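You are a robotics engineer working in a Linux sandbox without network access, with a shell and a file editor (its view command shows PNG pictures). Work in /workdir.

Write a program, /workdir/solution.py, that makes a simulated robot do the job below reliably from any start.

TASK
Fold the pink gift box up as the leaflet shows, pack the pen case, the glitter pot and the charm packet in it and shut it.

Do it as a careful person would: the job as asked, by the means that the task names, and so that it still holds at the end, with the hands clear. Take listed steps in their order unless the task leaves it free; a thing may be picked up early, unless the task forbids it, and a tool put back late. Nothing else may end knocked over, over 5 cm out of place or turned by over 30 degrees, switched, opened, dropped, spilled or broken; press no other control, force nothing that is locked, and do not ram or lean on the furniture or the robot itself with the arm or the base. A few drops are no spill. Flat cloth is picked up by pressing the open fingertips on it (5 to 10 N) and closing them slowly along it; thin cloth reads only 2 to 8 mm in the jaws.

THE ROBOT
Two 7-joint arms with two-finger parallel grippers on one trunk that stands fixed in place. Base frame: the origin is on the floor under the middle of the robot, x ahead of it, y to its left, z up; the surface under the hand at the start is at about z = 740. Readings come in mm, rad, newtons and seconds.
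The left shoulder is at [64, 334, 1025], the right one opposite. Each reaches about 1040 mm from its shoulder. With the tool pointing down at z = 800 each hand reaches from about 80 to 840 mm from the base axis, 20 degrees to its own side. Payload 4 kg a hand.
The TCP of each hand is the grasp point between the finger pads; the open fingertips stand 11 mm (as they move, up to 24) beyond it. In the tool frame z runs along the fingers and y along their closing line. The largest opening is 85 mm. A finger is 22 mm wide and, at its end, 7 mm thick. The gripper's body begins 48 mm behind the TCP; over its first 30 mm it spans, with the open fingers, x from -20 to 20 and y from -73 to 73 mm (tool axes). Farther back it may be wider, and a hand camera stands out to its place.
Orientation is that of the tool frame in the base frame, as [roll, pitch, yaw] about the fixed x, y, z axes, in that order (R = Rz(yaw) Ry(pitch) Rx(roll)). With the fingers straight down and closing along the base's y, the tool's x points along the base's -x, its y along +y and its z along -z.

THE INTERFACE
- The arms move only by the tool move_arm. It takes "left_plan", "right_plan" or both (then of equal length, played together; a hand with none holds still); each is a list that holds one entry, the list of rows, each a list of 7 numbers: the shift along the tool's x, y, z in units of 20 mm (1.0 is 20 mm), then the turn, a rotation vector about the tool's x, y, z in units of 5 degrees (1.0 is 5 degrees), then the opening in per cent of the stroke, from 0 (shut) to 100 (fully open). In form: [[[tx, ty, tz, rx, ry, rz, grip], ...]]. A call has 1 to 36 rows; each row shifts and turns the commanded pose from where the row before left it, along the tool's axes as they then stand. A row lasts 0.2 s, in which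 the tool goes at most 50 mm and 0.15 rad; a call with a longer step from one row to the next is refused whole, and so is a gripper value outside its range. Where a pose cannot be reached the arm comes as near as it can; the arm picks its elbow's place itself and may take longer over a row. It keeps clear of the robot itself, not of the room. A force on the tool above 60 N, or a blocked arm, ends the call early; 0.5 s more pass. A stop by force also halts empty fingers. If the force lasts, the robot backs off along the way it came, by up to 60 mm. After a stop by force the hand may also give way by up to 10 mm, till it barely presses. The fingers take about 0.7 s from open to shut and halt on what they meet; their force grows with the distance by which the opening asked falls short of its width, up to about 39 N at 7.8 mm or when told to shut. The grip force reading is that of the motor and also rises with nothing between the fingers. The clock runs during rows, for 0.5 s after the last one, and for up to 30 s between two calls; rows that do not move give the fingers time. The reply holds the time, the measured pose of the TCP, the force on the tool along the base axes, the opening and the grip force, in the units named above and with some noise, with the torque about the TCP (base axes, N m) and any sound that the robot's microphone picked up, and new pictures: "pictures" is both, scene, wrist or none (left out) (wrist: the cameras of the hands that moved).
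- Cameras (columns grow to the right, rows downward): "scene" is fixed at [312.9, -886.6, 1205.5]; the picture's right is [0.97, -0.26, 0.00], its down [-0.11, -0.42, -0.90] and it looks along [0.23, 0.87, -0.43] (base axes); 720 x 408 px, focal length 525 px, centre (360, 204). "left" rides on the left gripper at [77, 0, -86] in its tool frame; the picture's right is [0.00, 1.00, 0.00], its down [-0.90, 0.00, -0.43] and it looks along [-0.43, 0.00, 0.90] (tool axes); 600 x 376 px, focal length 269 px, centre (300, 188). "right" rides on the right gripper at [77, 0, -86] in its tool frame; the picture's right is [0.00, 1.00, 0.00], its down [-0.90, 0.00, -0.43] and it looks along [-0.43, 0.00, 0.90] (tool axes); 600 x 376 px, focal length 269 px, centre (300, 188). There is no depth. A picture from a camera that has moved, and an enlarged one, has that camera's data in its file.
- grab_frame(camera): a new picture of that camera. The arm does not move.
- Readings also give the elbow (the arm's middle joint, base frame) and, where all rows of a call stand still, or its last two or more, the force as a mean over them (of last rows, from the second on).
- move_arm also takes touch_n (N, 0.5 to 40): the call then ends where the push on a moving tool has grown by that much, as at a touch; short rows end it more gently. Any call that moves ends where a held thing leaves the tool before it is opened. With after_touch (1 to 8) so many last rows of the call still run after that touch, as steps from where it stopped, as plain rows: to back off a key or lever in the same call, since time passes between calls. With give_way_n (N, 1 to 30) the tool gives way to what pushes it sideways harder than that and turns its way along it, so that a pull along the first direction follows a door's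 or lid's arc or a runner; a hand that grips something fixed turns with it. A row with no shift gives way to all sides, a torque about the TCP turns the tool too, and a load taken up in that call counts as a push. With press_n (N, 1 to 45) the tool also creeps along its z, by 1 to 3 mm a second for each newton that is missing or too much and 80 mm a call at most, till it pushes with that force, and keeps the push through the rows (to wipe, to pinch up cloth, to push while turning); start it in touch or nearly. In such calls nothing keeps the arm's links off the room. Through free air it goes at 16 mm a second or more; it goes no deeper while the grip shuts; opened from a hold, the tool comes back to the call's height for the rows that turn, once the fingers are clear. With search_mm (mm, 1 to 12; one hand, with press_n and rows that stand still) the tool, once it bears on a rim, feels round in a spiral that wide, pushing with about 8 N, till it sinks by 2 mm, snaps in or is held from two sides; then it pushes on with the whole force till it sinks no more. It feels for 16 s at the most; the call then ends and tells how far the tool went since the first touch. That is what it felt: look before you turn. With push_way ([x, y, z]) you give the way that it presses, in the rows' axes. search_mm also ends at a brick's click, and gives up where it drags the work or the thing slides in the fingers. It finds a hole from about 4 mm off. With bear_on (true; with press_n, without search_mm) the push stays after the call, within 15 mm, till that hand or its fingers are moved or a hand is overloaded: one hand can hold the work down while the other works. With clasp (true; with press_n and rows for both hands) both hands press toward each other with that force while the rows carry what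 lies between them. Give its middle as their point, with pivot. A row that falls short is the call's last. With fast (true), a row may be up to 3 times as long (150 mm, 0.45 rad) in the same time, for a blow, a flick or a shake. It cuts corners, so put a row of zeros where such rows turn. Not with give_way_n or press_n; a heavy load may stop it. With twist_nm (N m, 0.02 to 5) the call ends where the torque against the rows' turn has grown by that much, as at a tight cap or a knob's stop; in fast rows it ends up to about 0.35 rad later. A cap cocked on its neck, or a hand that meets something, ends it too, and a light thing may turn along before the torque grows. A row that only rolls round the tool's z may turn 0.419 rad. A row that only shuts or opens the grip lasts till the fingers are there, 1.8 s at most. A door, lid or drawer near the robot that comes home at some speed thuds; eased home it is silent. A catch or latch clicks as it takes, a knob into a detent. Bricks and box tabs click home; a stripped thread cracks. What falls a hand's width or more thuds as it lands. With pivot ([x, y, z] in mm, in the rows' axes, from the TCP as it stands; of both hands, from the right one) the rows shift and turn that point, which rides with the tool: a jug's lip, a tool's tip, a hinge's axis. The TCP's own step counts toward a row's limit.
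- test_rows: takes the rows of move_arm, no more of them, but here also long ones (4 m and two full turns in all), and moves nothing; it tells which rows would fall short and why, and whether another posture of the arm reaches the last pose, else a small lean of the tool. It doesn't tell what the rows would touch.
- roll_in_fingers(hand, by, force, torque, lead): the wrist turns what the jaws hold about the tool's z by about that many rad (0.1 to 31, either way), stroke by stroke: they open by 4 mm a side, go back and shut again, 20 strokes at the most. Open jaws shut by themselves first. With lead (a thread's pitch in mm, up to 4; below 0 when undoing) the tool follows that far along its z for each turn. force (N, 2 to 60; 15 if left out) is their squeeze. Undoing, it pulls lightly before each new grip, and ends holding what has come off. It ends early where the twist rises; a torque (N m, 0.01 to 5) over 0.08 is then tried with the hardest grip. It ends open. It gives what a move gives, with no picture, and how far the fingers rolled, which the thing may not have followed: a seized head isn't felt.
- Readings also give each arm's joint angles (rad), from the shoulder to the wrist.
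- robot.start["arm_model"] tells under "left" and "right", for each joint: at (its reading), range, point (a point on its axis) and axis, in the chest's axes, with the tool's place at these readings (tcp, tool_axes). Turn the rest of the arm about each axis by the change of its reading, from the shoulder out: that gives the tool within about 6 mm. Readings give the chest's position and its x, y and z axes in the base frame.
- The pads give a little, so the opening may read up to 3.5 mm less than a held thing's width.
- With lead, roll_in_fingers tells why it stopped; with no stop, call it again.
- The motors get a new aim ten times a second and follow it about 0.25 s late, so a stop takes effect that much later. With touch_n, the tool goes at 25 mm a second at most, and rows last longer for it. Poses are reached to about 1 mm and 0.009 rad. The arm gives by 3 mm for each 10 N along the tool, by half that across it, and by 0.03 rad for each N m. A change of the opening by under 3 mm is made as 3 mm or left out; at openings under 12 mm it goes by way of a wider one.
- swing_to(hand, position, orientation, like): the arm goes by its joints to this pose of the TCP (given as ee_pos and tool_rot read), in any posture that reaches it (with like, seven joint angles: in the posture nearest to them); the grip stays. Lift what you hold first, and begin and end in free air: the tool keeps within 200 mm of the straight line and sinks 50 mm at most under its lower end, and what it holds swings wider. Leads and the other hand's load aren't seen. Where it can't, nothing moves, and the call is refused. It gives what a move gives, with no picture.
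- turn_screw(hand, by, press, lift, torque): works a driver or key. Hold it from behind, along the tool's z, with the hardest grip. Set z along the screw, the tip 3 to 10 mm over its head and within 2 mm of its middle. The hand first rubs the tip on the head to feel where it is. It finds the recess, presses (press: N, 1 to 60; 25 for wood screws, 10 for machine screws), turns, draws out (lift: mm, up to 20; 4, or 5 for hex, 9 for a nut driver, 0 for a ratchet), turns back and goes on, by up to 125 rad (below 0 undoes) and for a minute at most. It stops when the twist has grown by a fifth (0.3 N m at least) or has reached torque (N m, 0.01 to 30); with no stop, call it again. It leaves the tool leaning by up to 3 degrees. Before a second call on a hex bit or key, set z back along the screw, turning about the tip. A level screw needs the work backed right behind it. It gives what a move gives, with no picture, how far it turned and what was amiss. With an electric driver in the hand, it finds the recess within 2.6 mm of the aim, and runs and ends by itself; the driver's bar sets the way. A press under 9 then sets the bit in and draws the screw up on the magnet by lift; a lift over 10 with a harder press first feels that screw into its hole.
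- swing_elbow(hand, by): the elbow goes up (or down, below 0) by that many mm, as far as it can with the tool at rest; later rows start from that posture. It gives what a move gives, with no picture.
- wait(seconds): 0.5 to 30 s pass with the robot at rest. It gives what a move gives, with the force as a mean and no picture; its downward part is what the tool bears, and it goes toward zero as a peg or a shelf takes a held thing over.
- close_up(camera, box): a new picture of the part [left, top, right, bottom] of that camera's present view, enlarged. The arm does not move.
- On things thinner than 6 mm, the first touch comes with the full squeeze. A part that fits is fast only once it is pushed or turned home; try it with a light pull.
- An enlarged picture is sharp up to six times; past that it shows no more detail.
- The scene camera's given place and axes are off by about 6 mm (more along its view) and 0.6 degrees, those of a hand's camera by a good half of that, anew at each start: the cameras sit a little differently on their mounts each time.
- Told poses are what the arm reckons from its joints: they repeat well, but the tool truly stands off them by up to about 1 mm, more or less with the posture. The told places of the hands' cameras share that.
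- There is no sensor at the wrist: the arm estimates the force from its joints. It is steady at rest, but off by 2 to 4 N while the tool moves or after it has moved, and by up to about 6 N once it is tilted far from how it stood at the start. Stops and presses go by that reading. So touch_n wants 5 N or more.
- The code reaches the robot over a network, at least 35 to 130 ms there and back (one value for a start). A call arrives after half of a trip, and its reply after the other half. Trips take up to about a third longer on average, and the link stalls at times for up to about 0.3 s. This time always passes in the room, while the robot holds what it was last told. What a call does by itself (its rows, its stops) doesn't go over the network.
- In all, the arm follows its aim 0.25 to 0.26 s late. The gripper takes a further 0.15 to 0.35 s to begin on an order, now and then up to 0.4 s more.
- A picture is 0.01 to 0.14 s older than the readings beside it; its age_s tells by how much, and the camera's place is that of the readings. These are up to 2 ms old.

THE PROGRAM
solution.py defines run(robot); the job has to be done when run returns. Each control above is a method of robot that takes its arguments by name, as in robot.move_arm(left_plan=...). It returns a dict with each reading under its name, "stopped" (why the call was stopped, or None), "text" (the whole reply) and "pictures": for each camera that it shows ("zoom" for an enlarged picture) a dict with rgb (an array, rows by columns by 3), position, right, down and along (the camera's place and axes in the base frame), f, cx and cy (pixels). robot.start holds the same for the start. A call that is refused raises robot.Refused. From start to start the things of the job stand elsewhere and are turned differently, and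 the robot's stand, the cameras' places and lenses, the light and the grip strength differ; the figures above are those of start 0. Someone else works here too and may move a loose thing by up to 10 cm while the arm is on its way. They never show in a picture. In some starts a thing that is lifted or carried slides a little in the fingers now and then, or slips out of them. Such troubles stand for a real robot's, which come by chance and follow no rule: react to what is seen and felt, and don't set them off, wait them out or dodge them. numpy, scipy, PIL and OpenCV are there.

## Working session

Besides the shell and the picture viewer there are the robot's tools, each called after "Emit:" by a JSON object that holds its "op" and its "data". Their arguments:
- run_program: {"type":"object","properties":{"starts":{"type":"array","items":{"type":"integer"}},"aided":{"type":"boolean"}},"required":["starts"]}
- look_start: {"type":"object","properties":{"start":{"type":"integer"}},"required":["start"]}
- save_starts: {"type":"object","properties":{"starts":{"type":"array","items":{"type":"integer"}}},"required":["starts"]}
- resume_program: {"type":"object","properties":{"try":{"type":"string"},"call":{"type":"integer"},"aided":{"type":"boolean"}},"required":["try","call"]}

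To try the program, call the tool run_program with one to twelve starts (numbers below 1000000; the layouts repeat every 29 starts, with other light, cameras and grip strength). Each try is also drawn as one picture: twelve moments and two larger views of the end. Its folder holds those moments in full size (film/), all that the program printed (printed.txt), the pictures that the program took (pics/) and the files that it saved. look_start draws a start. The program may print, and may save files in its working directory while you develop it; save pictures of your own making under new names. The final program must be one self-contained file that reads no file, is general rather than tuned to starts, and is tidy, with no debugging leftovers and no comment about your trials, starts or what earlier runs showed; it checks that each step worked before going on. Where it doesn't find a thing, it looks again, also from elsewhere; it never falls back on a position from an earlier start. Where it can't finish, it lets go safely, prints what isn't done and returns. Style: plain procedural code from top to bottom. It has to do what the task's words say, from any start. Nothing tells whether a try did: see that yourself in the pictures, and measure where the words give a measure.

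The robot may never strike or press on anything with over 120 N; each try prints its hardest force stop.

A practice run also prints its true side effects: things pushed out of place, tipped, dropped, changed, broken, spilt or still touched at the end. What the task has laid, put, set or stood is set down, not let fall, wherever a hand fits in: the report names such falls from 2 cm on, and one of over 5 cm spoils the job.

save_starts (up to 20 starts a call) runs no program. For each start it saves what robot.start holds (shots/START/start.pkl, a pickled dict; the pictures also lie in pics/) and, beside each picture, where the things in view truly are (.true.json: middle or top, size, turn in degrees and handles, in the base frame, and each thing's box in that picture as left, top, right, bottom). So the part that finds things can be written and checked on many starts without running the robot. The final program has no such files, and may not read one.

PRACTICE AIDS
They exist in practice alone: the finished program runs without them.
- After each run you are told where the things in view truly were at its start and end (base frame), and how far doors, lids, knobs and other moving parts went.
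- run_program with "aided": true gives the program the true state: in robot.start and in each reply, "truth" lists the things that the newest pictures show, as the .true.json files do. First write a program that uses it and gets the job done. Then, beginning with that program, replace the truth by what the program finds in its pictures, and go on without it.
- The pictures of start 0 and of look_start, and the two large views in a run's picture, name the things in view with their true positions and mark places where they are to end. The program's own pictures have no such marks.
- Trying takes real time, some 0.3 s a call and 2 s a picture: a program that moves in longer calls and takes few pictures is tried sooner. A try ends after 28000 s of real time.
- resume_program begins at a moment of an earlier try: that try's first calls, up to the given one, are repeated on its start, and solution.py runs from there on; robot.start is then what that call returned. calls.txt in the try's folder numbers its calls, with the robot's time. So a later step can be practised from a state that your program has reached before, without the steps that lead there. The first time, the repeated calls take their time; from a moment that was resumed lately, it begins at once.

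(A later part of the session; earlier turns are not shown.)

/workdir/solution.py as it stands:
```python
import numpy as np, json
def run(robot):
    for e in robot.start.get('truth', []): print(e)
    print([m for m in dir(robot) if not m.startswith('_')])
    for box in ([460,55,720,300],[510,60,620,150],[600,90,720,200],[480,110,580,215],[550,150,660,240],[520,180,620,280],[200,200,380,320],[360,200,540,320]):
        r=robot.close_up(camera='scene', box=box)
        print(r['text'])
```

View /workdir/pics/a.png

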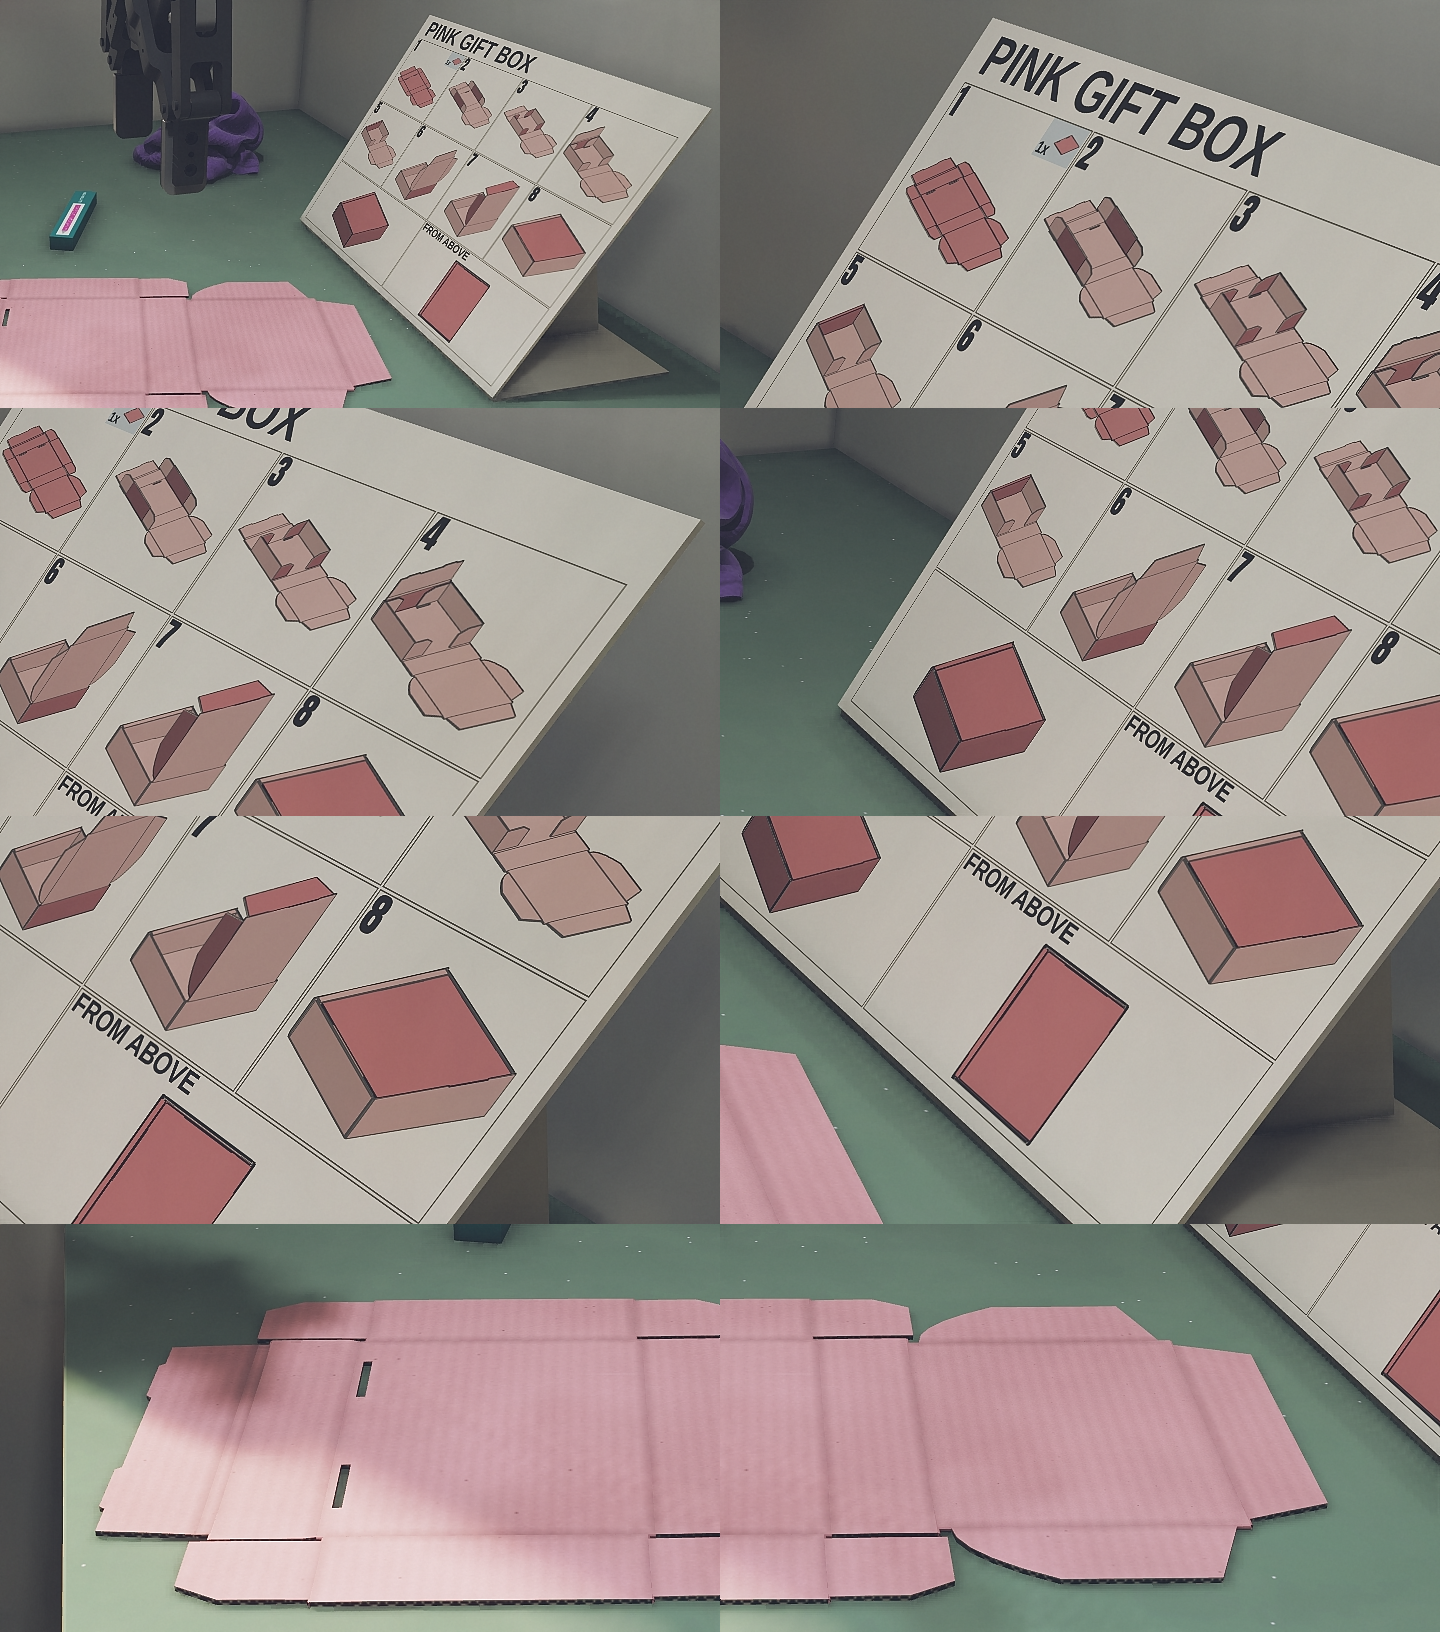

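```bash
cd /workdir; python3 - <<'E'
import json,numpy as np,collections
acc=collections.defaultdict(list)
for i in range(15):
    T={}
    for c in ['scene','left','right']:
        for e in json.load(open(f'shots/{i}/pics/000_{c}.true.json'))['things']: T[e['name']]=e
    b=T['pink gift box']; c=np.array(b['centre'])
    d=np.array(T['pink gift box left side']['centre'])-np.array(T['pink gift box right side']['centre'])
    a=np.arctan2(d[1],d[0])-np.pi/2
    R=np.array([[np.cos(a),-np.sin(a),0],[np.sin(a),np.cos(a),0],[0,0,1]])
    print(i, c, round(np.degrees(a),1), [ (n,e['centre']) for n,e in T.items() if 'gift box' not in n and n not in('pen case','glitter pot','charm packet')])
    for n,e in T.items():
        if 'gift box' not in n: continue
        for k in ('centre','pivot','top'):
            if k in e: acc[n,k].append((np.array(e[k])-c)@R)
        if 'handles' in e: acc[n,'handle'].append((np.array(e['handles'][0])-c)@R)
        if 'axis' in e: acc[n,'axis'].append(np.array(e['axis'])@R)
        if 'shut_open' in e: acc[n,'so'].append(np.array(e['shut_open']))
for k in sorted(acc): print(k,len(acc[k]),np.round(np.mean(acc[k],0),1),np.round(np.std(acc[k],0),1))
E
```

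```text
0 [ 453. -145.  741.] -14.5 []
1 [ 554. -119.  741.] -35.7 []
2 [ 547. -166.  741.] 30.1 []
3 [399. -90. 741.] 6.2 [('folded purple t-shirt', [740.0, -475.0, 750.0])]
4 [472.  29. 741.] 16.8 []
5 [438.  44. 741.] 12.2 []
6 [594.  44. 741.] -23.7 []
7 [502. -21. 741.] -30.7 []Traceback (most recent call last):
  File "<stdin>", line 8, in <module>
KeyError: 'pink gift box right side'
```

```bash
cd /workdir; python3 - <<'E'
import json,numpy as np,collections
acc=collections.defaultdict(list)
for i in range(15):
    T={}
    for c in ['scene','left','right']:
        for e in json.load(open(f'shots/{i}/pics/000_{c}.true.json'))['things']: T[e['name']]=e
    b=T['pink gift box']; c=np.array(b['centre'])
    a=np.radians(b['yaw']+90)
    if 'pink gift box right side' in T and 'pink gift box left side' in T:
        d=np.array(T['pink gift box left side']['centre'])-np.array(T['pink gift box right side']['centre'])
        a=np.arctan2(d[1],d[0])-np.pi/2
    R=np.array([[np.cos(a),-np.sin(a),0],[np.sin(a),np.cos(a),0],[0,0,1]])
    print(i, c, round(np.degrees(a),1), len(T),[ (n,e['centre']) for n,e in T.items() if 'gift box' not in n and n not in('pen case','glitter pot','charm packet')])
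    for n,e in T.items():
        if 'gift box' not in n: continue
        for k in ('centre','pivot','top'):
            if k in e: acc[n,k].append((np.array(e[k])-c)@R)
        if 'handles' in e: acc[n,'handle'].append((np.array(e['handles'][0])-c)@R)
        if 'shut_open' in e: acc[n,'so'].append(np.array(e['shut_open']))
for k in sorted(acc): 
    if k[1]!='so' or acc[k][0][0]!=90: print(k,len(acc[k]),np.round(np.mean(acc[k],0),1),np.round(np.std(acc[k],0),1))
E
```

```text
0 [ 453. -145.  741.] -14.5 16 []
1 [ 554. -119.  741.] -35.7 16 []
2 [ 547. -166.  741.] 30.1 16 []
3 [399. -90. 741.] 6.2 15 [('folded purple t-shirt', [740.0, -475.0, 750.0])]
4 [472.  29. 741.] 16.8 16 []
5 [438.  44. 741.] 12.2 16 []
6 [594.  44. 741.] -23.7 16 []
7 [502. -21. 741.] -30.7 16 []
8 [ 469. -149.  741.] -19.0 16 [('folded purple t-shirt', [780.0, -579.0, 771.0])]
9 [450. 100. 741.] 35.7 16 []
10 [450.  78. 741.] -14.6 16 []
11 [394. -50. 741.] -11.0 15 [('folded purple t-shirt', [740.0, -575.0, 750.0])]
12 [439. -52. 741.] -4.2 16 []
13 [433.   1. 741.] -13.3 15 [('folded purple t-shirt', [740.0, -375.0, 750.0])]
14 [401.   5. 741.] -10.2 16 []
('pink gift box', 'centre') 15 [0. 0. 0.] [0. 0. 0.]
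('pink gift box back wall', 'centre') 15 [ 1.009e+02 -1.000e-01  0.000e+00] [0.4 0.3 0. ]
('pink gift box back wall', 'pivot') 15 [76.5 -0.2  0. ] [0.4 0.3 0. ]
('pink gift box front wall', 'centre') 14 [-100.8    0.     0. ] [0.4 0.5 0. ]
('pink gift box front wall', 'pivot') 14 [-76.8   0.1   0. ] [0.4 0.5 0. ]
('pink gift box inner wall', 'centre') 9 [-1.552e+02  1.000e-01  0.000e+00] [0.5 0.5 0. ]
('pink gift box inner wall', 'handle') 9 [-170.6    0.     0. ] [0.4 0.7 0. ]
('pink gift box inner wall', 'pivot') 9 [-1.315e+02  1.000e-01  0.000e+00] [0.3 0.5 0. ]
('pink gift box inside', 'top') 15 [ 1.6 -0.   2. ] [0.5 0.4 0. ]
('pink gift box left back ear', 'centre') 14 [100.2 115.4   0. ] [0.4 0.4 0. ]
('pink gift box left back ear', 'handle') 14 [120.8 105.7   0. ] [0.4 0.5 0. ]
('pink gift box left back ear', 'pivot') 14 [ 73.1 116.2   0. ] [0.5 0.5 0. ]
('pink gift box left front ear', 'centre') 14 [-102.5  115.6    0. ] [0.5 0.5 0. ]
('pink gift box left front ear', 'handle') 14 [-125.2  105.8    0. ] [0.5 0.5 0. ]
('pink gift box left front ear', 'pivot') 14 [-73.2 116.3   0. ] [0.4 0.3 0. ]
('pink gift box left lid wing', 'centre') 7 [199.5 104.9   0. ] [0.3 0.2 0. ]
('pink gift box left lid wing', 'handle') 7 [210.5 118.6   0. ] [0.4 0.3 0. ]
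('pink gift box left lid wing', 'pivot') 7 [196.6  86.5   0. ] [0.4 0.5 0. ]
('pink gift box left side', 'centre') 15 [1.000e-01 1.155e+02 0.000e+00] [0.4 0.3 0. ]
('pink gift box left side', 'pivot') 15 [-0.  91.6  0. ] [0.4 0.3 0. ]
('pink gift box lid', 'centre') 10 [196.3  -0.3   0. ] [0.1 0.4 0. ]
('pink gift box lid', 'pivot') 10 [124.6  -0.2   0. ] [0.3 0.5 0. ]
('pink gift box lid flap', 'centre') 3 [287.1  -0.6   0. ] [0.3 0.5 0. ]
('pink gift box lid flap', 'handle') 3 [299.5  -0.6   0. ] [0.4 0.4 0. ]
('pink gift box lid flap', 'pivot') 3 [267.5  -0.5   0. ] [0.2 0.2 0. ]
('pink gift box right back ear', 'centre') 13 [ 100.2 -115.7    0. ] [0.6 0.5 0. ]
('pink gift box right back ear', 'handle') 13 [ 120.5 -111.4    0. ] [0.4 0.4 0. ]
('pink gift box right back ear', 'pivot') 13 [  73.1 -116.4    0. ] [0.5 0.5 0. ]
('pink gift box right front ear', 'centre') 12 [-102.6 -115.4    0. ] [0.5 0.4 0. ]
('pink gift box right front ear', 'handle') 12 [-125.4 -111.2    0. ] [0.4 0.6 0. ]
('pink gift box right front ear', 'pivot') 12 [ -73.5 -116.2    0. ] [0.4 0.5 0. ]
('pink gift box right lid wing', 'centre') 8 [ 199.4 -105.1    0. ] [0.4 0.4 0. ]
('pink gift box right lid wing', 'handle') 8 [ 210.3 -118.9    0. ] [0.4 0.6 0. ]
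('pink gift box right lid wing', 'pivot') 8 [196.3 -87.    0. ] [0.4 0.5 0. ]
('pink gift box right side', 'centre') 14 [ 1.000e-01 -1.158e+02  0.000e+00] [0.4 0.4 0. ]
('pink gift box right side', 'pivot') 14 [ -0.1 -91.7   0. ] [0.4 0.4 0. ]
('pink gift box wall top', 'centre') 10 [-128.2    0.     0. ] [0.2 0.6 0. ]
('pink gift box wall top', 'pivot') 10 [-1.246e+02 -1.000e-01  0.000e+00] [0.4 0.4 0. ]
```

```bash
cd /workdir; pip list 2>/dev/null | head -60; mkdir -p dev; cat > dev/lib0.py <<'E'
import numpy as np, json, cv2
from scipy.spatial.transform import Rotation as Rot
np.set_printoptions(precision=1, suppress=True, linewidth=200)
S={}
def unit(v): v=np.array(v,float); return v/np.linalg.norm(v)
def meas(r,h): return np.array(r[h+'_ee_pos'],float), Rot.from_euler('xyz',r[h+'_tool_rot']).as_matrix()
def init(robot):
    S['robot']=robot; S['r']=robot.start
    for h in('left','right'):
        S[h]=meas(robot.start,h); S[h+'g']=100 if robot.start[h+'_gripper_width']>80 else (0 if robot.start[h+'_gripper_width']<3 else robot.start[h+'_gripper_width']/.85)
def frame(z,x):
    z=unit(z); x=np.array(x,float); x=unit(x-z*(x@z)); return np.column_stack([x,np.cross(z,x),z])
def rows_for(h,wps,step,ang):
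    p,R=S[h]; g=S[h+'g']; out=[]
    for w in wps:
        q=np.array(w[0],float); Q=w[1] if len(w)>1 and w[1] is not None else R; g2=w[2] if len(w)>2 else g
        rv=Rot.from_matrix(R.T@Q).as_rotvec()
        n=max(1,int(np.ceil(np.linalg.norm(q-p)/step)),int(np.ceil(np.linalg.norm(rv)/ang)))
        d=(q-p)/n
        for i in range(n):
            out.append([*(R.T@d/20),*(np.degrees(rv/n)/5),g2]); R=R@Rot.from_rotvec(rv/n).as_matrix()
        p=q; g=g2
    return [[float(x) for x in r] for r in out],(p,R),g
def go(left=None,right=None,step=40,ang=0.14,pictures='none',still=0,**kw):
    pl={}
    for h,w in(('left',left),('right',right)):
        if w is not None:
            pl[h],S[h],S[h+'g']=rows_for(h,w,step,ang)
    n=max(len(v) for v in pl.values())+still
    for h in pl: pl[h]+=[[0,0,0,0,0,0,S[h+'g']]]*(n-len(pl[h]))
    for i in range(0,n,36):
        r=S['robot'].move_arm(**{h+'_plan':[pl[h][i:i+36]] for h in pl},pictures=pictures if i+36>=n else 'none',**kw)
        S['r']=r
        if r['stopped']: break
    if r['stopped'] or 'press_n' in kw:
        for h in pl: S[h]=meas(r,h)
    return r
def show(tag,r=None,hands=('left','right')):
    r=r or S['r']
    s=f"{tag}: t={r['t']} stop={r['stopped']}"
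    for h in hands:
        p,R=meas(r,h)
        s+=f" | {h[0]} p={p} e={p-S[h][0]} F={np.array(r[h+'_contact_force'])} w={r[h+'_gripper_width']}"
    print(s)
def truth(r=None):
    r=r or S['r']
    return {e['name'].replace('pink gift box ',''):e for e in r.get('truth',[])}
def angles(r=None):
    T=truth(r); b=T.get('pink gift box')
    print('   ',b and (b['centre'],b['yaw'],b['tilt']),{n:e['now'] for n,e in T.items() if 'now' in e and abs(e['now'])>0.5})
def boxframe():
    T=truth(); b=T['pink gift box']; a=np.radians(b['yaw']+90)
    if 'right side' in T and 'left side' in T:
        d=np.array(T['left side']['pivot'])-np.array(T['right side']['pivot']); a=np.arctan2(d[1],d[0])-np.pi/2
    S['B']=(np.array([*b['centre'][:2],740.]),Rot.from_euler('z',a).as_matrix())
def P(u,v,z): return S['B'][0]+S['B'][1]@np.array([u,v,z],float)
def F(z,x): return S['B'][1]@frame(z,x)
def zoom(pt,half,cam='scene'):
    c=S['robot'].start['pictures']['scene'] if cam=='scene' else S['robot'].grab_frame(camera=cam)['pictures'][cam]
    d=np.array(pt)-c['position']; z=d@c['along']; x=c['cx']+c['f']*(d@c['right'])/z; y=c['cy']+c['f']*(d@c['down'])/z; k=c['f']*half/z
    H,W=c['rgb'].shape[:2]
    return S['robot'].close_up(camera=cam,box=[int(max(0,x-k*1.76)),int(max(0,y-k)),int(min(W,x+k*1.76)),int(min(H,y+k))])
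E
cat > dev/e1.py <<'E'
def run(robot):
    init(robot); boxframe()
    D=F([0,0,-1],[-1,0,0])
    # left camera straight down over blank
    Dc=F([-0.43,0,-0.9],[-1,0,0])
    cam=np.array([77,0,-86.])
    r=go(left=[(P(60,0,380)-Dc@cam,Dc)],pictures='wrist'); show('look')
    for b in ([150,0,450,188],[150,188,450,376],[150,94,450,282]):
        robot.close_up(camera='left',box=b)
    r=go(left=[(P(0,30,60),D,0)],still=4); show('above'); print(r['text'])
    zoom(P(0,30,110),110)
    r=go(left=[(P(0,30,15),D,0)],step=5,touch_n=6); show('touch'); print(r['text'])
    r=robot.wait(seconds=0.5); show('wait',r)
    r=go(left=[(S['left'][0],D,0)],still=2); show('zero')
    r=go(left=[(S['left'][0]-[0,0,3],D,0)],still=2); show('3down')
    r=go(left=[(S['left'][0],D,0)],still=2); show('zero')
    r=go(left=[(S['left'][0],D,0)],still=2); show('zero')
    r=go(left=[(S['left'][0],None,0)],still=5,press_n=20,bear_on=True); show('press'); print(r['text'])
    Rr=F([0,0.3,-1],[0,-1,0])
    Rr=F([0,0,-1],[0,-1,0])
    r=go(right=[(P(0,-160,60),Rr,0)],still=2); show('r above')
    r=go(right=[(P(0,-160,15),Rr,0)],step=5,touch_n=6); show('r touch')
    zoom(P(0,-160,30),50)
    z=S['right'][0][2]-740
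    r=go(right=[(P(0,-160,z+1.5),Rr,0)],still=2); show('r up')
    for v in (-154,-152,-151,-150,-149,-148):
        r=go(right=[(P(0,v,z+1.5),Rr,0)],still=2); show(f'r in {v}'); angles()
    for a in range(3,130,6):
        t=np.radians(a)
        r=go(right=[(P(0,-91.6-11-46*np.cos(t),z+1.5+46*np.sin(t)),Rr,0)],still=2,pictures='scene' if a in(15,45) else 'none'); show(f'arc {a}'); angles()
        if a>60: break
    r=go(right=[(P(0,-170,100),Rr,0)],still=2,pictures='scene'); show('away'); angles()
E
cat dev/lib0.py dev/e1.py > solution.py
```

```text
(no output)
```

Emit:
{"op": "run_program", "data": {"starts": [0], "aided": true}}

```text
start 0: the program ran to its end; ended at 43 s after 35 calls; force stops 0; side effects: order box is still touched; picture: runs/003_start0/film.png
truly, at the start (base frame, mm): pink gift box middle [453.0, -145.0, 741.0], turned -104.0 degrees; pen case middle [521.0, 144.0, 749.0], turned -24.0 degrees; pink gift box inside top [455.0, -145.0, 743.0], turned -104.0 degrees; glitter pot middle [384.0, -390.0, 750.0], turned -68.0 degrees; charm packet middle [494.0, -411.0, 749.0], turned -113.0 degrees; pink gift box left front ear middle [382.0, -8.0, 741.0], turned to -0.0 degrees (shut 90.0, open 0.0); pink gift box front wall middle [355.0, -120.0, 741.0], turned to -0.0 degrees (shut 90.0, open 0.0); pink gift box wall top middle [329.0, -113.0, 741.0], turned to -0.0 degrees (shut 90.0, open 0.0); pink gift box left side middle [482.0, -33.0, 741.0], turned to 0.0 degrees (shut 90.0, open 0.0); pink gift box inner wall middle [303.0, -106.0, 741.0], turned to 0.0 degrees (shut 90.0, open 0.0); pink gift box left back ear middle [579.0, -58.0, 741.0], turned to 0.0 degrees (shut 90.0, open 0.0); pink gift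 box right front ear middle [325.0, -231.0, 741.0], turned to -0.0 degrees (shut 90.0, open 0.0); pink gift box back wall middle [551.0, -170.0, 741.0], turned to -0.0 degrees (shut 90.0, open 0.0); pink gift box right side middle [424.0, -257.0, 741.0], turned to 0.0 degrees (shut 90.0, open 0.0); pink gift box right back ear middle [522.0, -282.0, 741.0], turned to 0.0 degrees (shut 90.0, open 0.0); pink gift box right lid wing middle [620.0, -296.0, 741.0], turned to 0.0 degrees (shut 90.0, open 0.0)
truly, at the end (base frame, mm): pink gift box middle [454.0, -146.0, 741.0], turned -104.0 degrees; pen case middle [521.0, 144.0, 749.0], turned -24.0 degrees; pink gift box inside top [456.0, -146.0, 743.0], turned -104.0 degrees; glitter pot middle [384.0, -390.0, 750.0], turned -68.0 degrees; charm packet middle [494.0, -411.0, 749.0], turned -113.0 degrees; pink gift box left side middle [483.0, -34.0, 742.0], turned to 0.7 degrees (shut 90.0, open 0.0); pink gift box left front ear middle [384.0, -9.0, 742.0], turned to 0.0 degrees (shut 90.0, open 0.0); pink gift box front wall middle [357.0, -121.0, 742.0], turned to 0.1 degrees (shut 90.0, open 0.0); pink gift box right side middle [426.0, -258.0, 741.0], turned to -0.0 degrees (shut 90.0, open 0.0); pink gift box wall top middle [330.0, -115.0, 742.0], turned to -0.0 degrees (shut 90.0, open 0.0); pink gift box inner wall middle [304.0, -108.0, 742.0], turned to -0.0 degrees (shut 90.0, open 0.0); pink gift box left back ear middle [580.0, -59.0, 742.0], turned to 0.0 degrees (shut 90.0, open 0.0); pink gift box right front ear middle [327.0, -233.0, 742.0], turned to -0.0 degrees (shut 90.0, open 0.0); pink gift box right back ear middle [523.0, -283.0, 741.0], turned to 0.0 degrees (shut 90.0, open 0.0); pink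 gift box back wall middle [552.0, -171.0, 742.0], turned to 0.1 degrees (shut 90.0, open 0.0); pink gift box right lid wing middle [622.0, -297.0, 742.0], turned to -0.0 degrees (shut 90.0, open 0.0)
truly, parts that move: pink gift box left front ear turns from 90 (shut) to 0 (open) degrees: -0 at the start, -0 to -0 on the way, 0 at the end; pink gift box front wall turns from 90 (shut) to 0 (open) degrees: -0 at the start, -0 to 0.1 on the way, 0.1 at the end; pink gift box wall top turns from 90 (shut) to 0 (open) degrees: -0 at the start, -0 to -0 on the way, -0 at the end; pink gift box left side turns from 90 (shut) to 0 (open) degrees: 0 at the start, 0 to 0.7 on the way, 0.7 at the end; pink gift box inner wall turns from 90 (shut) to 0 (open) degrees: 0 at the start, 0 to 0 on the way, -0 at the end; pink gift box left back ear turns from 90 (shut) to 0 (open) degrees: 0 at the start, 0 to 0 on the way, 0 at the end; pink gift box right front ear turns from 90 (shut) to 0 (open) degrees: -0 at the start, -0 to -0 on the way, -0 at the end; pink gift box back wall turns from 90 (shut) to 0 (open) degrees: -0 at the start, -0 to 0.2 on the way, 0.1 at the end
.2 stop=None | l p=[432.1 -67.6 766.4] e=[ 0.4 -0.4 -0.1] F=[-4.   4.1 19.3] w=0.0 | r p=[ 415.2 -290.2  771.7] e=[-0.8 -1.9 -1.1] F=[-0.2 -3.2 -2.2] w=0.0
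    ([454.0, -146.0, 742.0], -104.0, 0) {'right side': 6.5}
arc 15: t=32.4 stop=None | l p=[432.3 -67.5 766.6] e=[ 0.6 -0.3  0.1] F=[-4.   4.2 19.4] w=0.0 | r p=[ 416.  -289.5  776. ] e=[-0.2 -2.1 -1.5] F=[-0.9 -5.3 -3.5] w=0.0
    ([454.0, -146.0, 742.0], -104.0, 1) {'right side': 9.1, 'left side': 0.6}
arc 21: t=33.6 stop=None | l p=[432.4 -67.6 766.4] e=[ 0.7 -0.4 -0.1] F=[-3.3  4.  18.7] w=0.0 | r p=[ 416.4 -286.   781.7] e=[-0.2 -0.1 -0.4] F=[-0.1 -1.1 -0.9] w=0.0
    ([454.0, -146.0, 741.0], -104.0, 0) {'left side': 0.7}
arc 27: t=34.7 stop=None | l p=[432.4 -67.7 766.4] e=[ 0.7 -0.5 -0.1] F=[-3.2  3.9 18.8] w=0.0 | r p=[ 417.2 -283.5  786.1] e=[ 0.1  0.5 -0.4] F=[-0.1 -0.7  0. ] w=0.0
    ([454.0, -146.0, 741.0], -104.0, 0) {'left side': 0.7}
arc 33: t=35.9 stop=None | l p=[432.4 -67.7 766.4] e=[ 0.7 -0.5 -0.1] F=[-3.1  3.9 18.7] w=0.0 | r p=[ 418.1 -281.7  790.1] e=[ 0.4 -0.  -0.6] F=[0.1 0.1 1.3] w=0.0
    ([454.0, -146.0, 741.0], -104.0, 0) {'left side': 0.7}
arc 39: t=37.1 stop=None | l p=[432.5 -67.7 766.4] e=[ 0.8 -0.5 -0.1] F=[-3.5  3.7 20.2] w=0.0 | r p=[ 418.1 -278.4  794.4] e=[-0.3  0.5 -0.1] F=[ 0.7 -0.4  0. ] w=0.0
    ([454.0, -146.0, 741.0], -104.0, 0) {'left side': 0.7}
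arc 45: t=38.2 stop=None | l p=[432.5 -67.8 766.4] e=[ 0.8 -0.6 -0.1] F=[-3.6  3.6 20.1] w=0.0 | r p=[ 419.2 -275.6  797.8] e=[ 0.   0.2 -0.3] F=[-0.6 -1.1 -0.7] w=0.0
    ([454.0, -146.0, 741.0], -104.0, 0) {'left side': 0.7}
arc 51: t=39.4 stop=None | l p=[432.5 -67.8 766.4] e=[ 0.8 -0.6 -0.1] F=[-3.4  3.6 20.1] w=0.0 | r p=[ 420.4 -272.   801. ] e=[ 0.3  0.4 -0.3] F=[-0.2 -1.2  0.4] w=0.0
    ([454.0, -146.0, 741.0], -104.0, 0) {'left side': 0.7}
arc 57: t=40.6 stop=None | l p=[432.5 -68.  766.5] e=[ 0.8 -0.8  0. ] F=[-3.4  3.4 20.1] w=0.0 | r p=[ 421.2 -268.3  803.8] e=[ 0.1  0.3 -0.4] F=[ 0.2  0.2 -0.6] w=0.0
    ([454.0, -146.0, 741.0], -104.0, 0) {'left side': 0.7}
arc 63: t=41.8 stop=None | l p=[432.5 -68.  766.5] e=[ 0.8 -0.8  0. ] F=[-3.4  3.4 20. ] w=0.0 | r p=[ 422.  -264.2  806.2] e=[-0.1  0.4 -0.4] F=[ 1.3 -0.4  0.2] w=0.0
    ([454.0, -146.0, 741.0], -104.0, 0) {'left side': 0.7}
away: t=43.1 stop=None | l p=[432.5 -68.  766.5] e=[ 0.8 -0.8  0. ] F=[-3.2  3.4 19.9] w=0.0 | r p=[ 410.  -309.7  840. ] e=[-0.5 -0.1  0. ] F=[-0.3 -0.2 -0.3] w=0.0
    ([454.0, -146.0, 741.0], -104.0, 0) {'left side': 0.7}
```

```bash
cd /workdir; head -c 7000 runs/003_start0/printed.txt | grep -v -E '^(left_|right_|chest|t:)' ; ls runs/003_start0/pics | grep png; cat > dev/mont.py <<'E'
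import sys,cv2,numpy as np
# usage: mont.py cols scale files...
cols=int(sys.argv[1]); sc=float(sys.argv[2]); ims=[cv2.imread(f) for f in sys.argv[3:]]
W=max(i.shape[1] for i in ims); H=max(i.shape[0] for i in ims)
out=[]
for f,i in zip(sys.argv[3:],ims):
    c=np.zeros((H,W,3),np.uint8); c[:i.shape[0],:i.shape[1]]=i
    c=cv2.resize(c,None,fx=sc,fy=sc,interpolation=cv2.INTER_AREA if sc<1 else cv2.INTER_CUBIC)
    cv2.putText(c,f.split('/')[-1][:-4],(3,14),0,0.5,(0,255,255),1); out.append(c)
while len(out)%cols: out.append(out[0]*0)
cv2.imwrite('/workdir/pics/a.png',np.vstack([np.hstack(out[i:i+cols]) for i in range(0,len(out),cols)]))
E
python3 dev/mont.py 2 1 $(ls runs/003_start0/pics/*.png | grep -v 000_ | head -6)
```

```text
look: t=1.9 stop=None | l p=[ 473.2 -107.4 1016.1] e=[-69.3  60.7   6.9] F=[-2.8 -0.6  0.1] w=85.1 | r p=[ 442.  -463.4 1059.1] e=[-0.2 -0.3  0. ] F=[-1.  -0.5 -0.2] w=85.1
above: t=5.2 stop=None | l p=[426.4 -67.2 794.8] e=[-34.1  48.8  -5.2] F=[-0.2 -0.1 -0.1] w=0.0 | r p=[ 442.  -463.3 1059.1] e=[-0.2 -0.2  0. ] F=[-0.8  0.1  0.7] w=85.1
left joints allow a turn about the tool's z of: [1.396, -6.283]
touch: t=7.3 stop=stopped in row 7 (left hand): the force on the tool changed by as much as was asked; the commanded pose now lies on the row's line, as far along as the tool got | l p=[431.4 -67.3 768.5] e=[0. 0. 0.] F=[-1.2 -0.2  1.9] w=0.0 | r p=[ 442.  -463.3 1059.1] e=[-0.2 -0.2  0. ] F=[ 0.2 -0.6  1. ] w=85.1
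left joints allow a turn about the tool's z of: [1.571, -6.283]
stopped in row 7 (left hand): the force on the tool changed by as much as was asked; the commanded pose now lies on the row's line, as far along as the tool got
wait: t=8.3 stop=None | l p=[431.3 -67.3 768.6] e=[-0.1  0.   0.1] F=[-1.2 -0.2  1.3] w=0.0 | r p=[ 442.  -463.3 1059.1] e=[-0.2 -0.2  0. ] F=[ 0.3 -0.7  1.2] w=85.1
zero: t=9.7 stop=None | l p=[431.8 -67.  768.5] e=[0.4 0.3 0. ] F=[-1.5 -0.6  0. ] w=0.0 | r p=[ 442.1 -463.3 1059.1] e=[-0.1 -0.2  0. ] F=[ 1.1 -0.5  1.1] w=85.1
3down: t=10.9 stop=None | l p=[431.6 -67.1 766.8] e=[0.2 0.2 1.3] F=[-1.5  0.5  4.5] w=0.0 | r p=[ 442.  -463.3 1059.1] e=[-0.2 -0.2  0. ] F=[ 1.1 -0.5  1.2] w=85.1
zero: t=12.1 stop=None | l p=[431.6 -67.1 766.8] e=[0.2 0.2 1.3] F=[-1.4  0.5  4.6] w=0.0 | r p=[ 441.9 -463.2 1059.1] e=[-0.3 -0.1  0. ] F=[ 1.1 -0.4  1.3] w=85.1
zero: t=13.2 stop=None | l p=[431.6 -67.2 766.8] e=[0.2 0.1 1.3] F=[-1.5  0.5  4.7] w=0.0 | r p=[ 442.  -463.2 1059.1] e=[-0.2 -0.1  0. ] F=[ 1.1 -0.4  1.2] w=85.1
press: t=15.0 stop=None | l p=[431.7 -67.2 766.5] e=[0. 0. 0.] F=[-4.8  4.8 19.5] w=0.0 | r p=[ 441.7 -463.1 1059.3] e=[-0.5  0.   0.2] F=[ 1.2 -0.5  1.2] w=85.1
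left joints allow a turn about the tool's z of: [1.222, -6.283]
r above: t=18.1 stop=None | l p=[431.8 -67.4 766.5] e=[ 0.1 -0.2  0. ] F=[-4.5  4.6 19.4] w=0.0 | r p=[ 412.8 -300.2  800.3] e=[-0.2 -0.3  0.3] F=[ 0.  -0.2  0.4] w=0.0
r touch: t=20.6 stop=stopped in row 9 (right hand): the force on the tool changed by as much as was asked; the commanded pose now lies on the row's line, as far along as the tool got | l p=[431.8 -67.5 766.5] e=[ 0.1 -0.3  0. ] F=[-4.4  4.3 19.4] w=0.0 | r p=[ 412.7 -300.3  764.1] e=[0. 0. 0.] F=[1.1 0.4 1. ] w=0.0
r up: t=21.8 stop=None | l p=[431.9 -67.5 766.5] e=[ 0.2 -0.3  0. ] F=[-4.3  4.4 19.3] w=0.0 | r p=[ 413.  -299.8  765.5] e=[ 0.   0.1 -0.1] F=[ 0.2 -0.1  0. ] w=0.0
r in -154: t=23.0 stop=None | l p=[431.9 -67.5 766.5] e=[ 0.2 -0.3  0. ] F=[-4.4  4.2 19.2] w=0.0 | r p=[ 414.3 -294.3  765. ] e=[-0.2 -0.2 -0.6] F=[0.7 0.5 0.7] w=0.0
    ([454.0, -146.0, 741.0], -104.0, 0) {}
r in -152: t=24.2 stop=None | l p=[431.9 -67.6 766.5] e=[ 0.2 -0.4  0. ] F=[-4.3  4.2 19.2] w=0.0 | r p=[ 415.  -291.9  765.3] e=[ 0.   0.3 -0.3] F=[ 0.6 -0.2  1.5] w=0.0
    ([454.0, -146.0, 741.0], -104.0, 0) {}
r in -151: t=25.3 stop=None | l p=[432.  -67.6 766.5] e=[ 0.3 -0.4  0. ] F=[-4.2  4.1 19.2] w=0.0 | r p=[ 415.3 -291.   765.8] e=[0.1 0.2 0.2] F=[ 1.8 -0.2 -0.3] w=0.0
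    ([454.0, -146.0, 741.0], -104.0, 0) {}
r in -150: t=26.5 stop=None | l p=[432.  -67.6 766.4] e=[ 0.3 -0.4 -0.1] F=[-4.1  4.1 19.2] w=0.0 | r p=[ 415.1 -290.8  765.2] e=[-0.4 -0.6 -0.4] F=[ 1.3 -4.2  1.2] w=0.0
    ([454.0, -146.0, 741.0], -104.0, 0) {}
r in -149: t=27.7 stop=None | l p=[432.  -67.6 766.4] e=[ 0.3 -0.4 -0.1] F=[-4.1  4.2 19.3] w=0.0 | r p=[ 415.1 -290.8  765.2] e=[-0.6 -1.5 -0.4] F=[ 1.4 -4.4  0.2] w=0.0
    ([454.0, -146.0, 741.0], -104.0, 0) {}
r in -148: t=28.8 stop=None | l p=[432.  -67.6 766.4] e=[ 0.3 -0.4 -0.1] F=[-4.1  4.1 19.3] w=0.0 | r p=[ 415.2 -290.8  765.2] e=[-0.8 -2.5 -0.4] F=[ 0.8 -5.8  0.6] w=0.0
    ([454.0, -146.0, 741.0], -104.0, 0) {}
arc 3: t=30.0 stop=None | l p=[432.1 -67.6 766.4] e=[ 0.4 -0.4 -0.1] F=[-4.2  4.2 19.2] w=0.0 | r p=[ 415.4 -290.6  766.8] e=[-0.4 -1.8 -1.2] F=[-0.1 -4.8 -0.4] w=0.0
    ([454.0, -146.0, 741.0], -104.0, 0) {'right side': 1.8}
arc 9: t=31.2 stop=None | l p=[432.1 -67.6 766.4] e=[ 0.4 -0.4 -0.1] F=[-4.   4.1 19.3] w=0.0 | r p=[ 415.2 -290.2  771.7] e=[-0.8 -1.9 -1.1] F=[-0.2 -3.2 -2.2] w=0.0
    ([454.0, -146.0, 742.0], -104.0, 0) {'right side': 6.5}
arc 15: t=32.4 stop=None | l p=[432.3 -67.5 766.6] e=[ 0.6 -0.3  0.1] F=[-4.   4.2 19.4] w=0.0 | r p=[ 416.  -289.5  776. ] e=[-0.2 -2.1 -1.5] F=[-0.9 -5.3 -3.5] w=0.0
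    ([454.0, -146.0, 742.0], -104.0, 1) {'right side': 9.1, 'left side': 0.6}
arc 21: t=33.6 stop=None | l p=[432.4 -67.6 766.4] e=[ 0.7 -
000_left.png
000_right.png
000_scene.png
001_left.png
002_zoom.png
003_zoom.png
004_zoom.png
007_zoom.png
019_zoom.png
031_scene.png
036_scene.png
040_scene.png
```

View /workdir/pics/a.png

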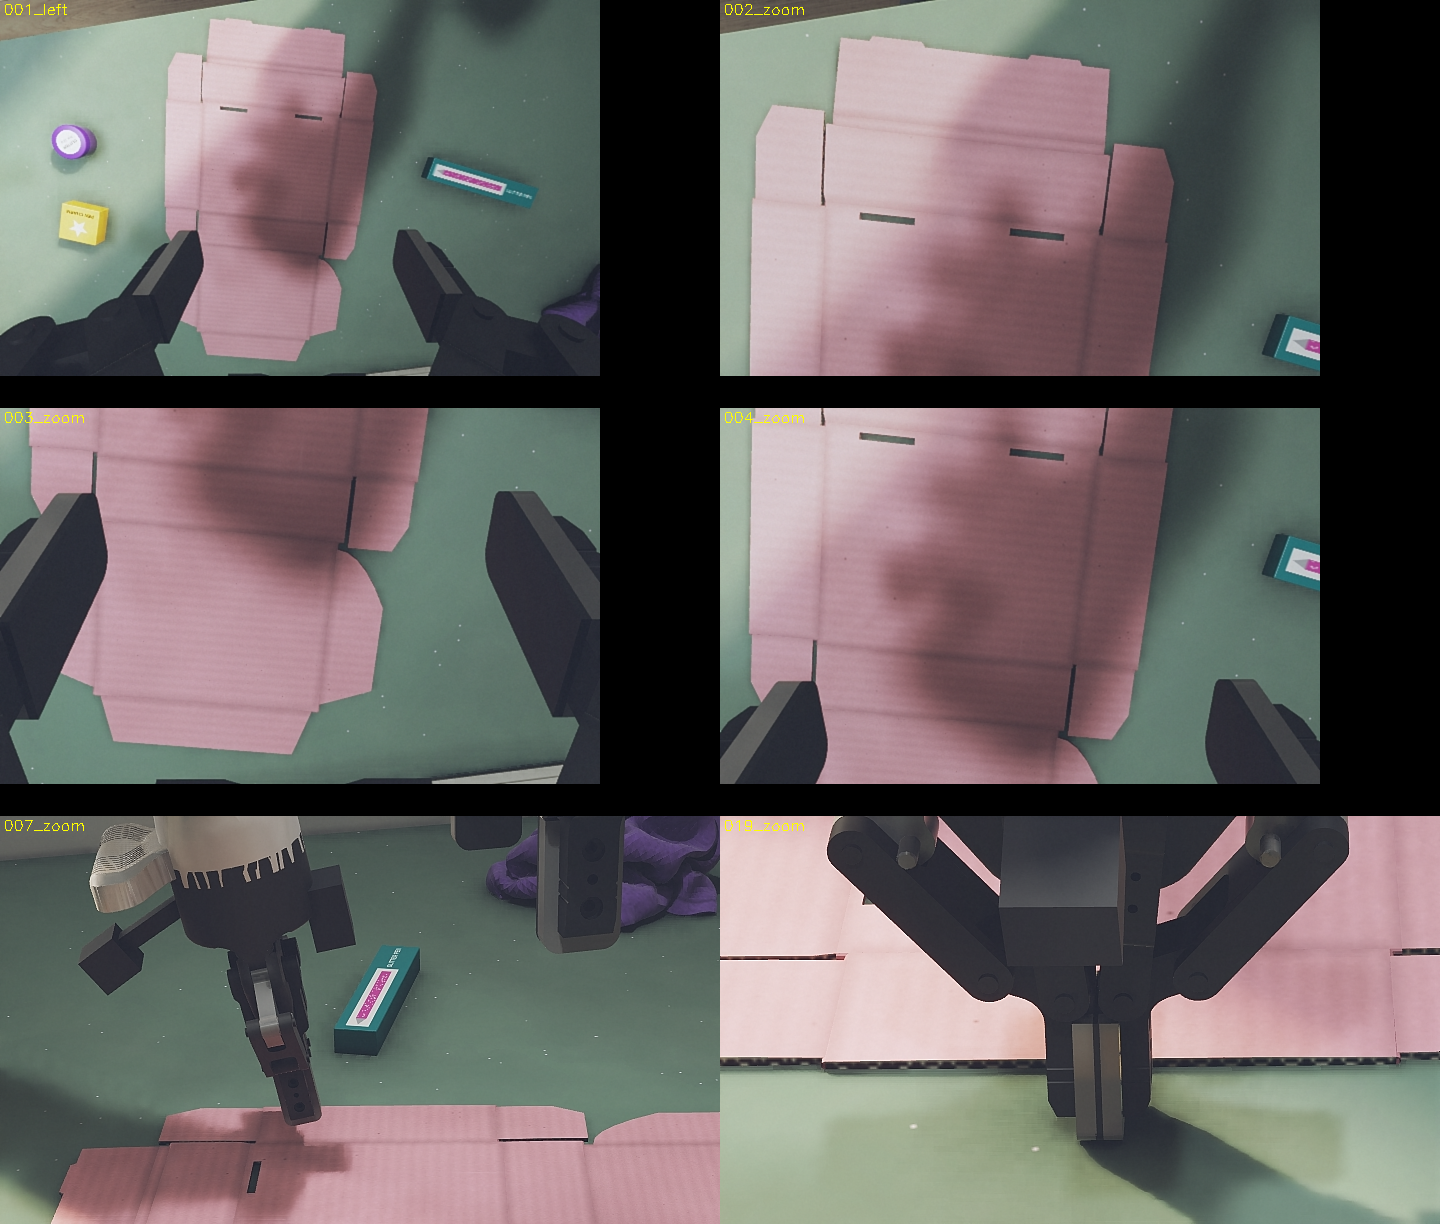

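```bash
cd /workdir; cat > dev/rect.py <<'E'
import cv2,json,numpy as np
def rect(f,c,a,ur,vr,z=743,s=4):
    im=cv2.imread(f+'.png'); J=json.load(open(f+'.json'))
    u,v=np.meshgrid(np.arange(ur[0],ur[1],1/s),np.arange(vr[1],vr[0],-1/s))
    X=np.stack([c[0]+u*np.cos(a)-v*np.sin(a),c[1]+u*np.sin(a)+v*np.cos(a),u*0+z],-1)-J['position']
    d=X@J['along']; x=J['cx']+J['f']*(X@J['right'])/d-.5; y=J['cy']+J['f']*(X@J['down'])/d-.5
    o=cv2.remap(im,x.astype('f4'),y.astype('f4'),cv2.INTER_CUBIC)
    for k in range(ur[0],ur[1],10):
        cv2.line(o,(int((k-ur[0])*s),0),(int((k-ur[0])*s),8),(0,255,255))
        if k%50==0: cv2.putText(o,str(k),(int((k-ur[0])*s)-10,22),0,.4,(0,255,255))
    return o
if __name__=='__main__':
    a=np.radians(-14.4)
    A=rect('runs/003_start0/pics/002_zoom',(453,-145),a,(-190,10),(-150,150))
    B=rect('runs/003_start0/pics/003_zoom',(453,-145),a,(60,320),(-150,150))
    cv2.imwrite('pics/a.png',np.hstack([A,B]))
E
python3 dev/rect.py
```

```text
(no output)
```

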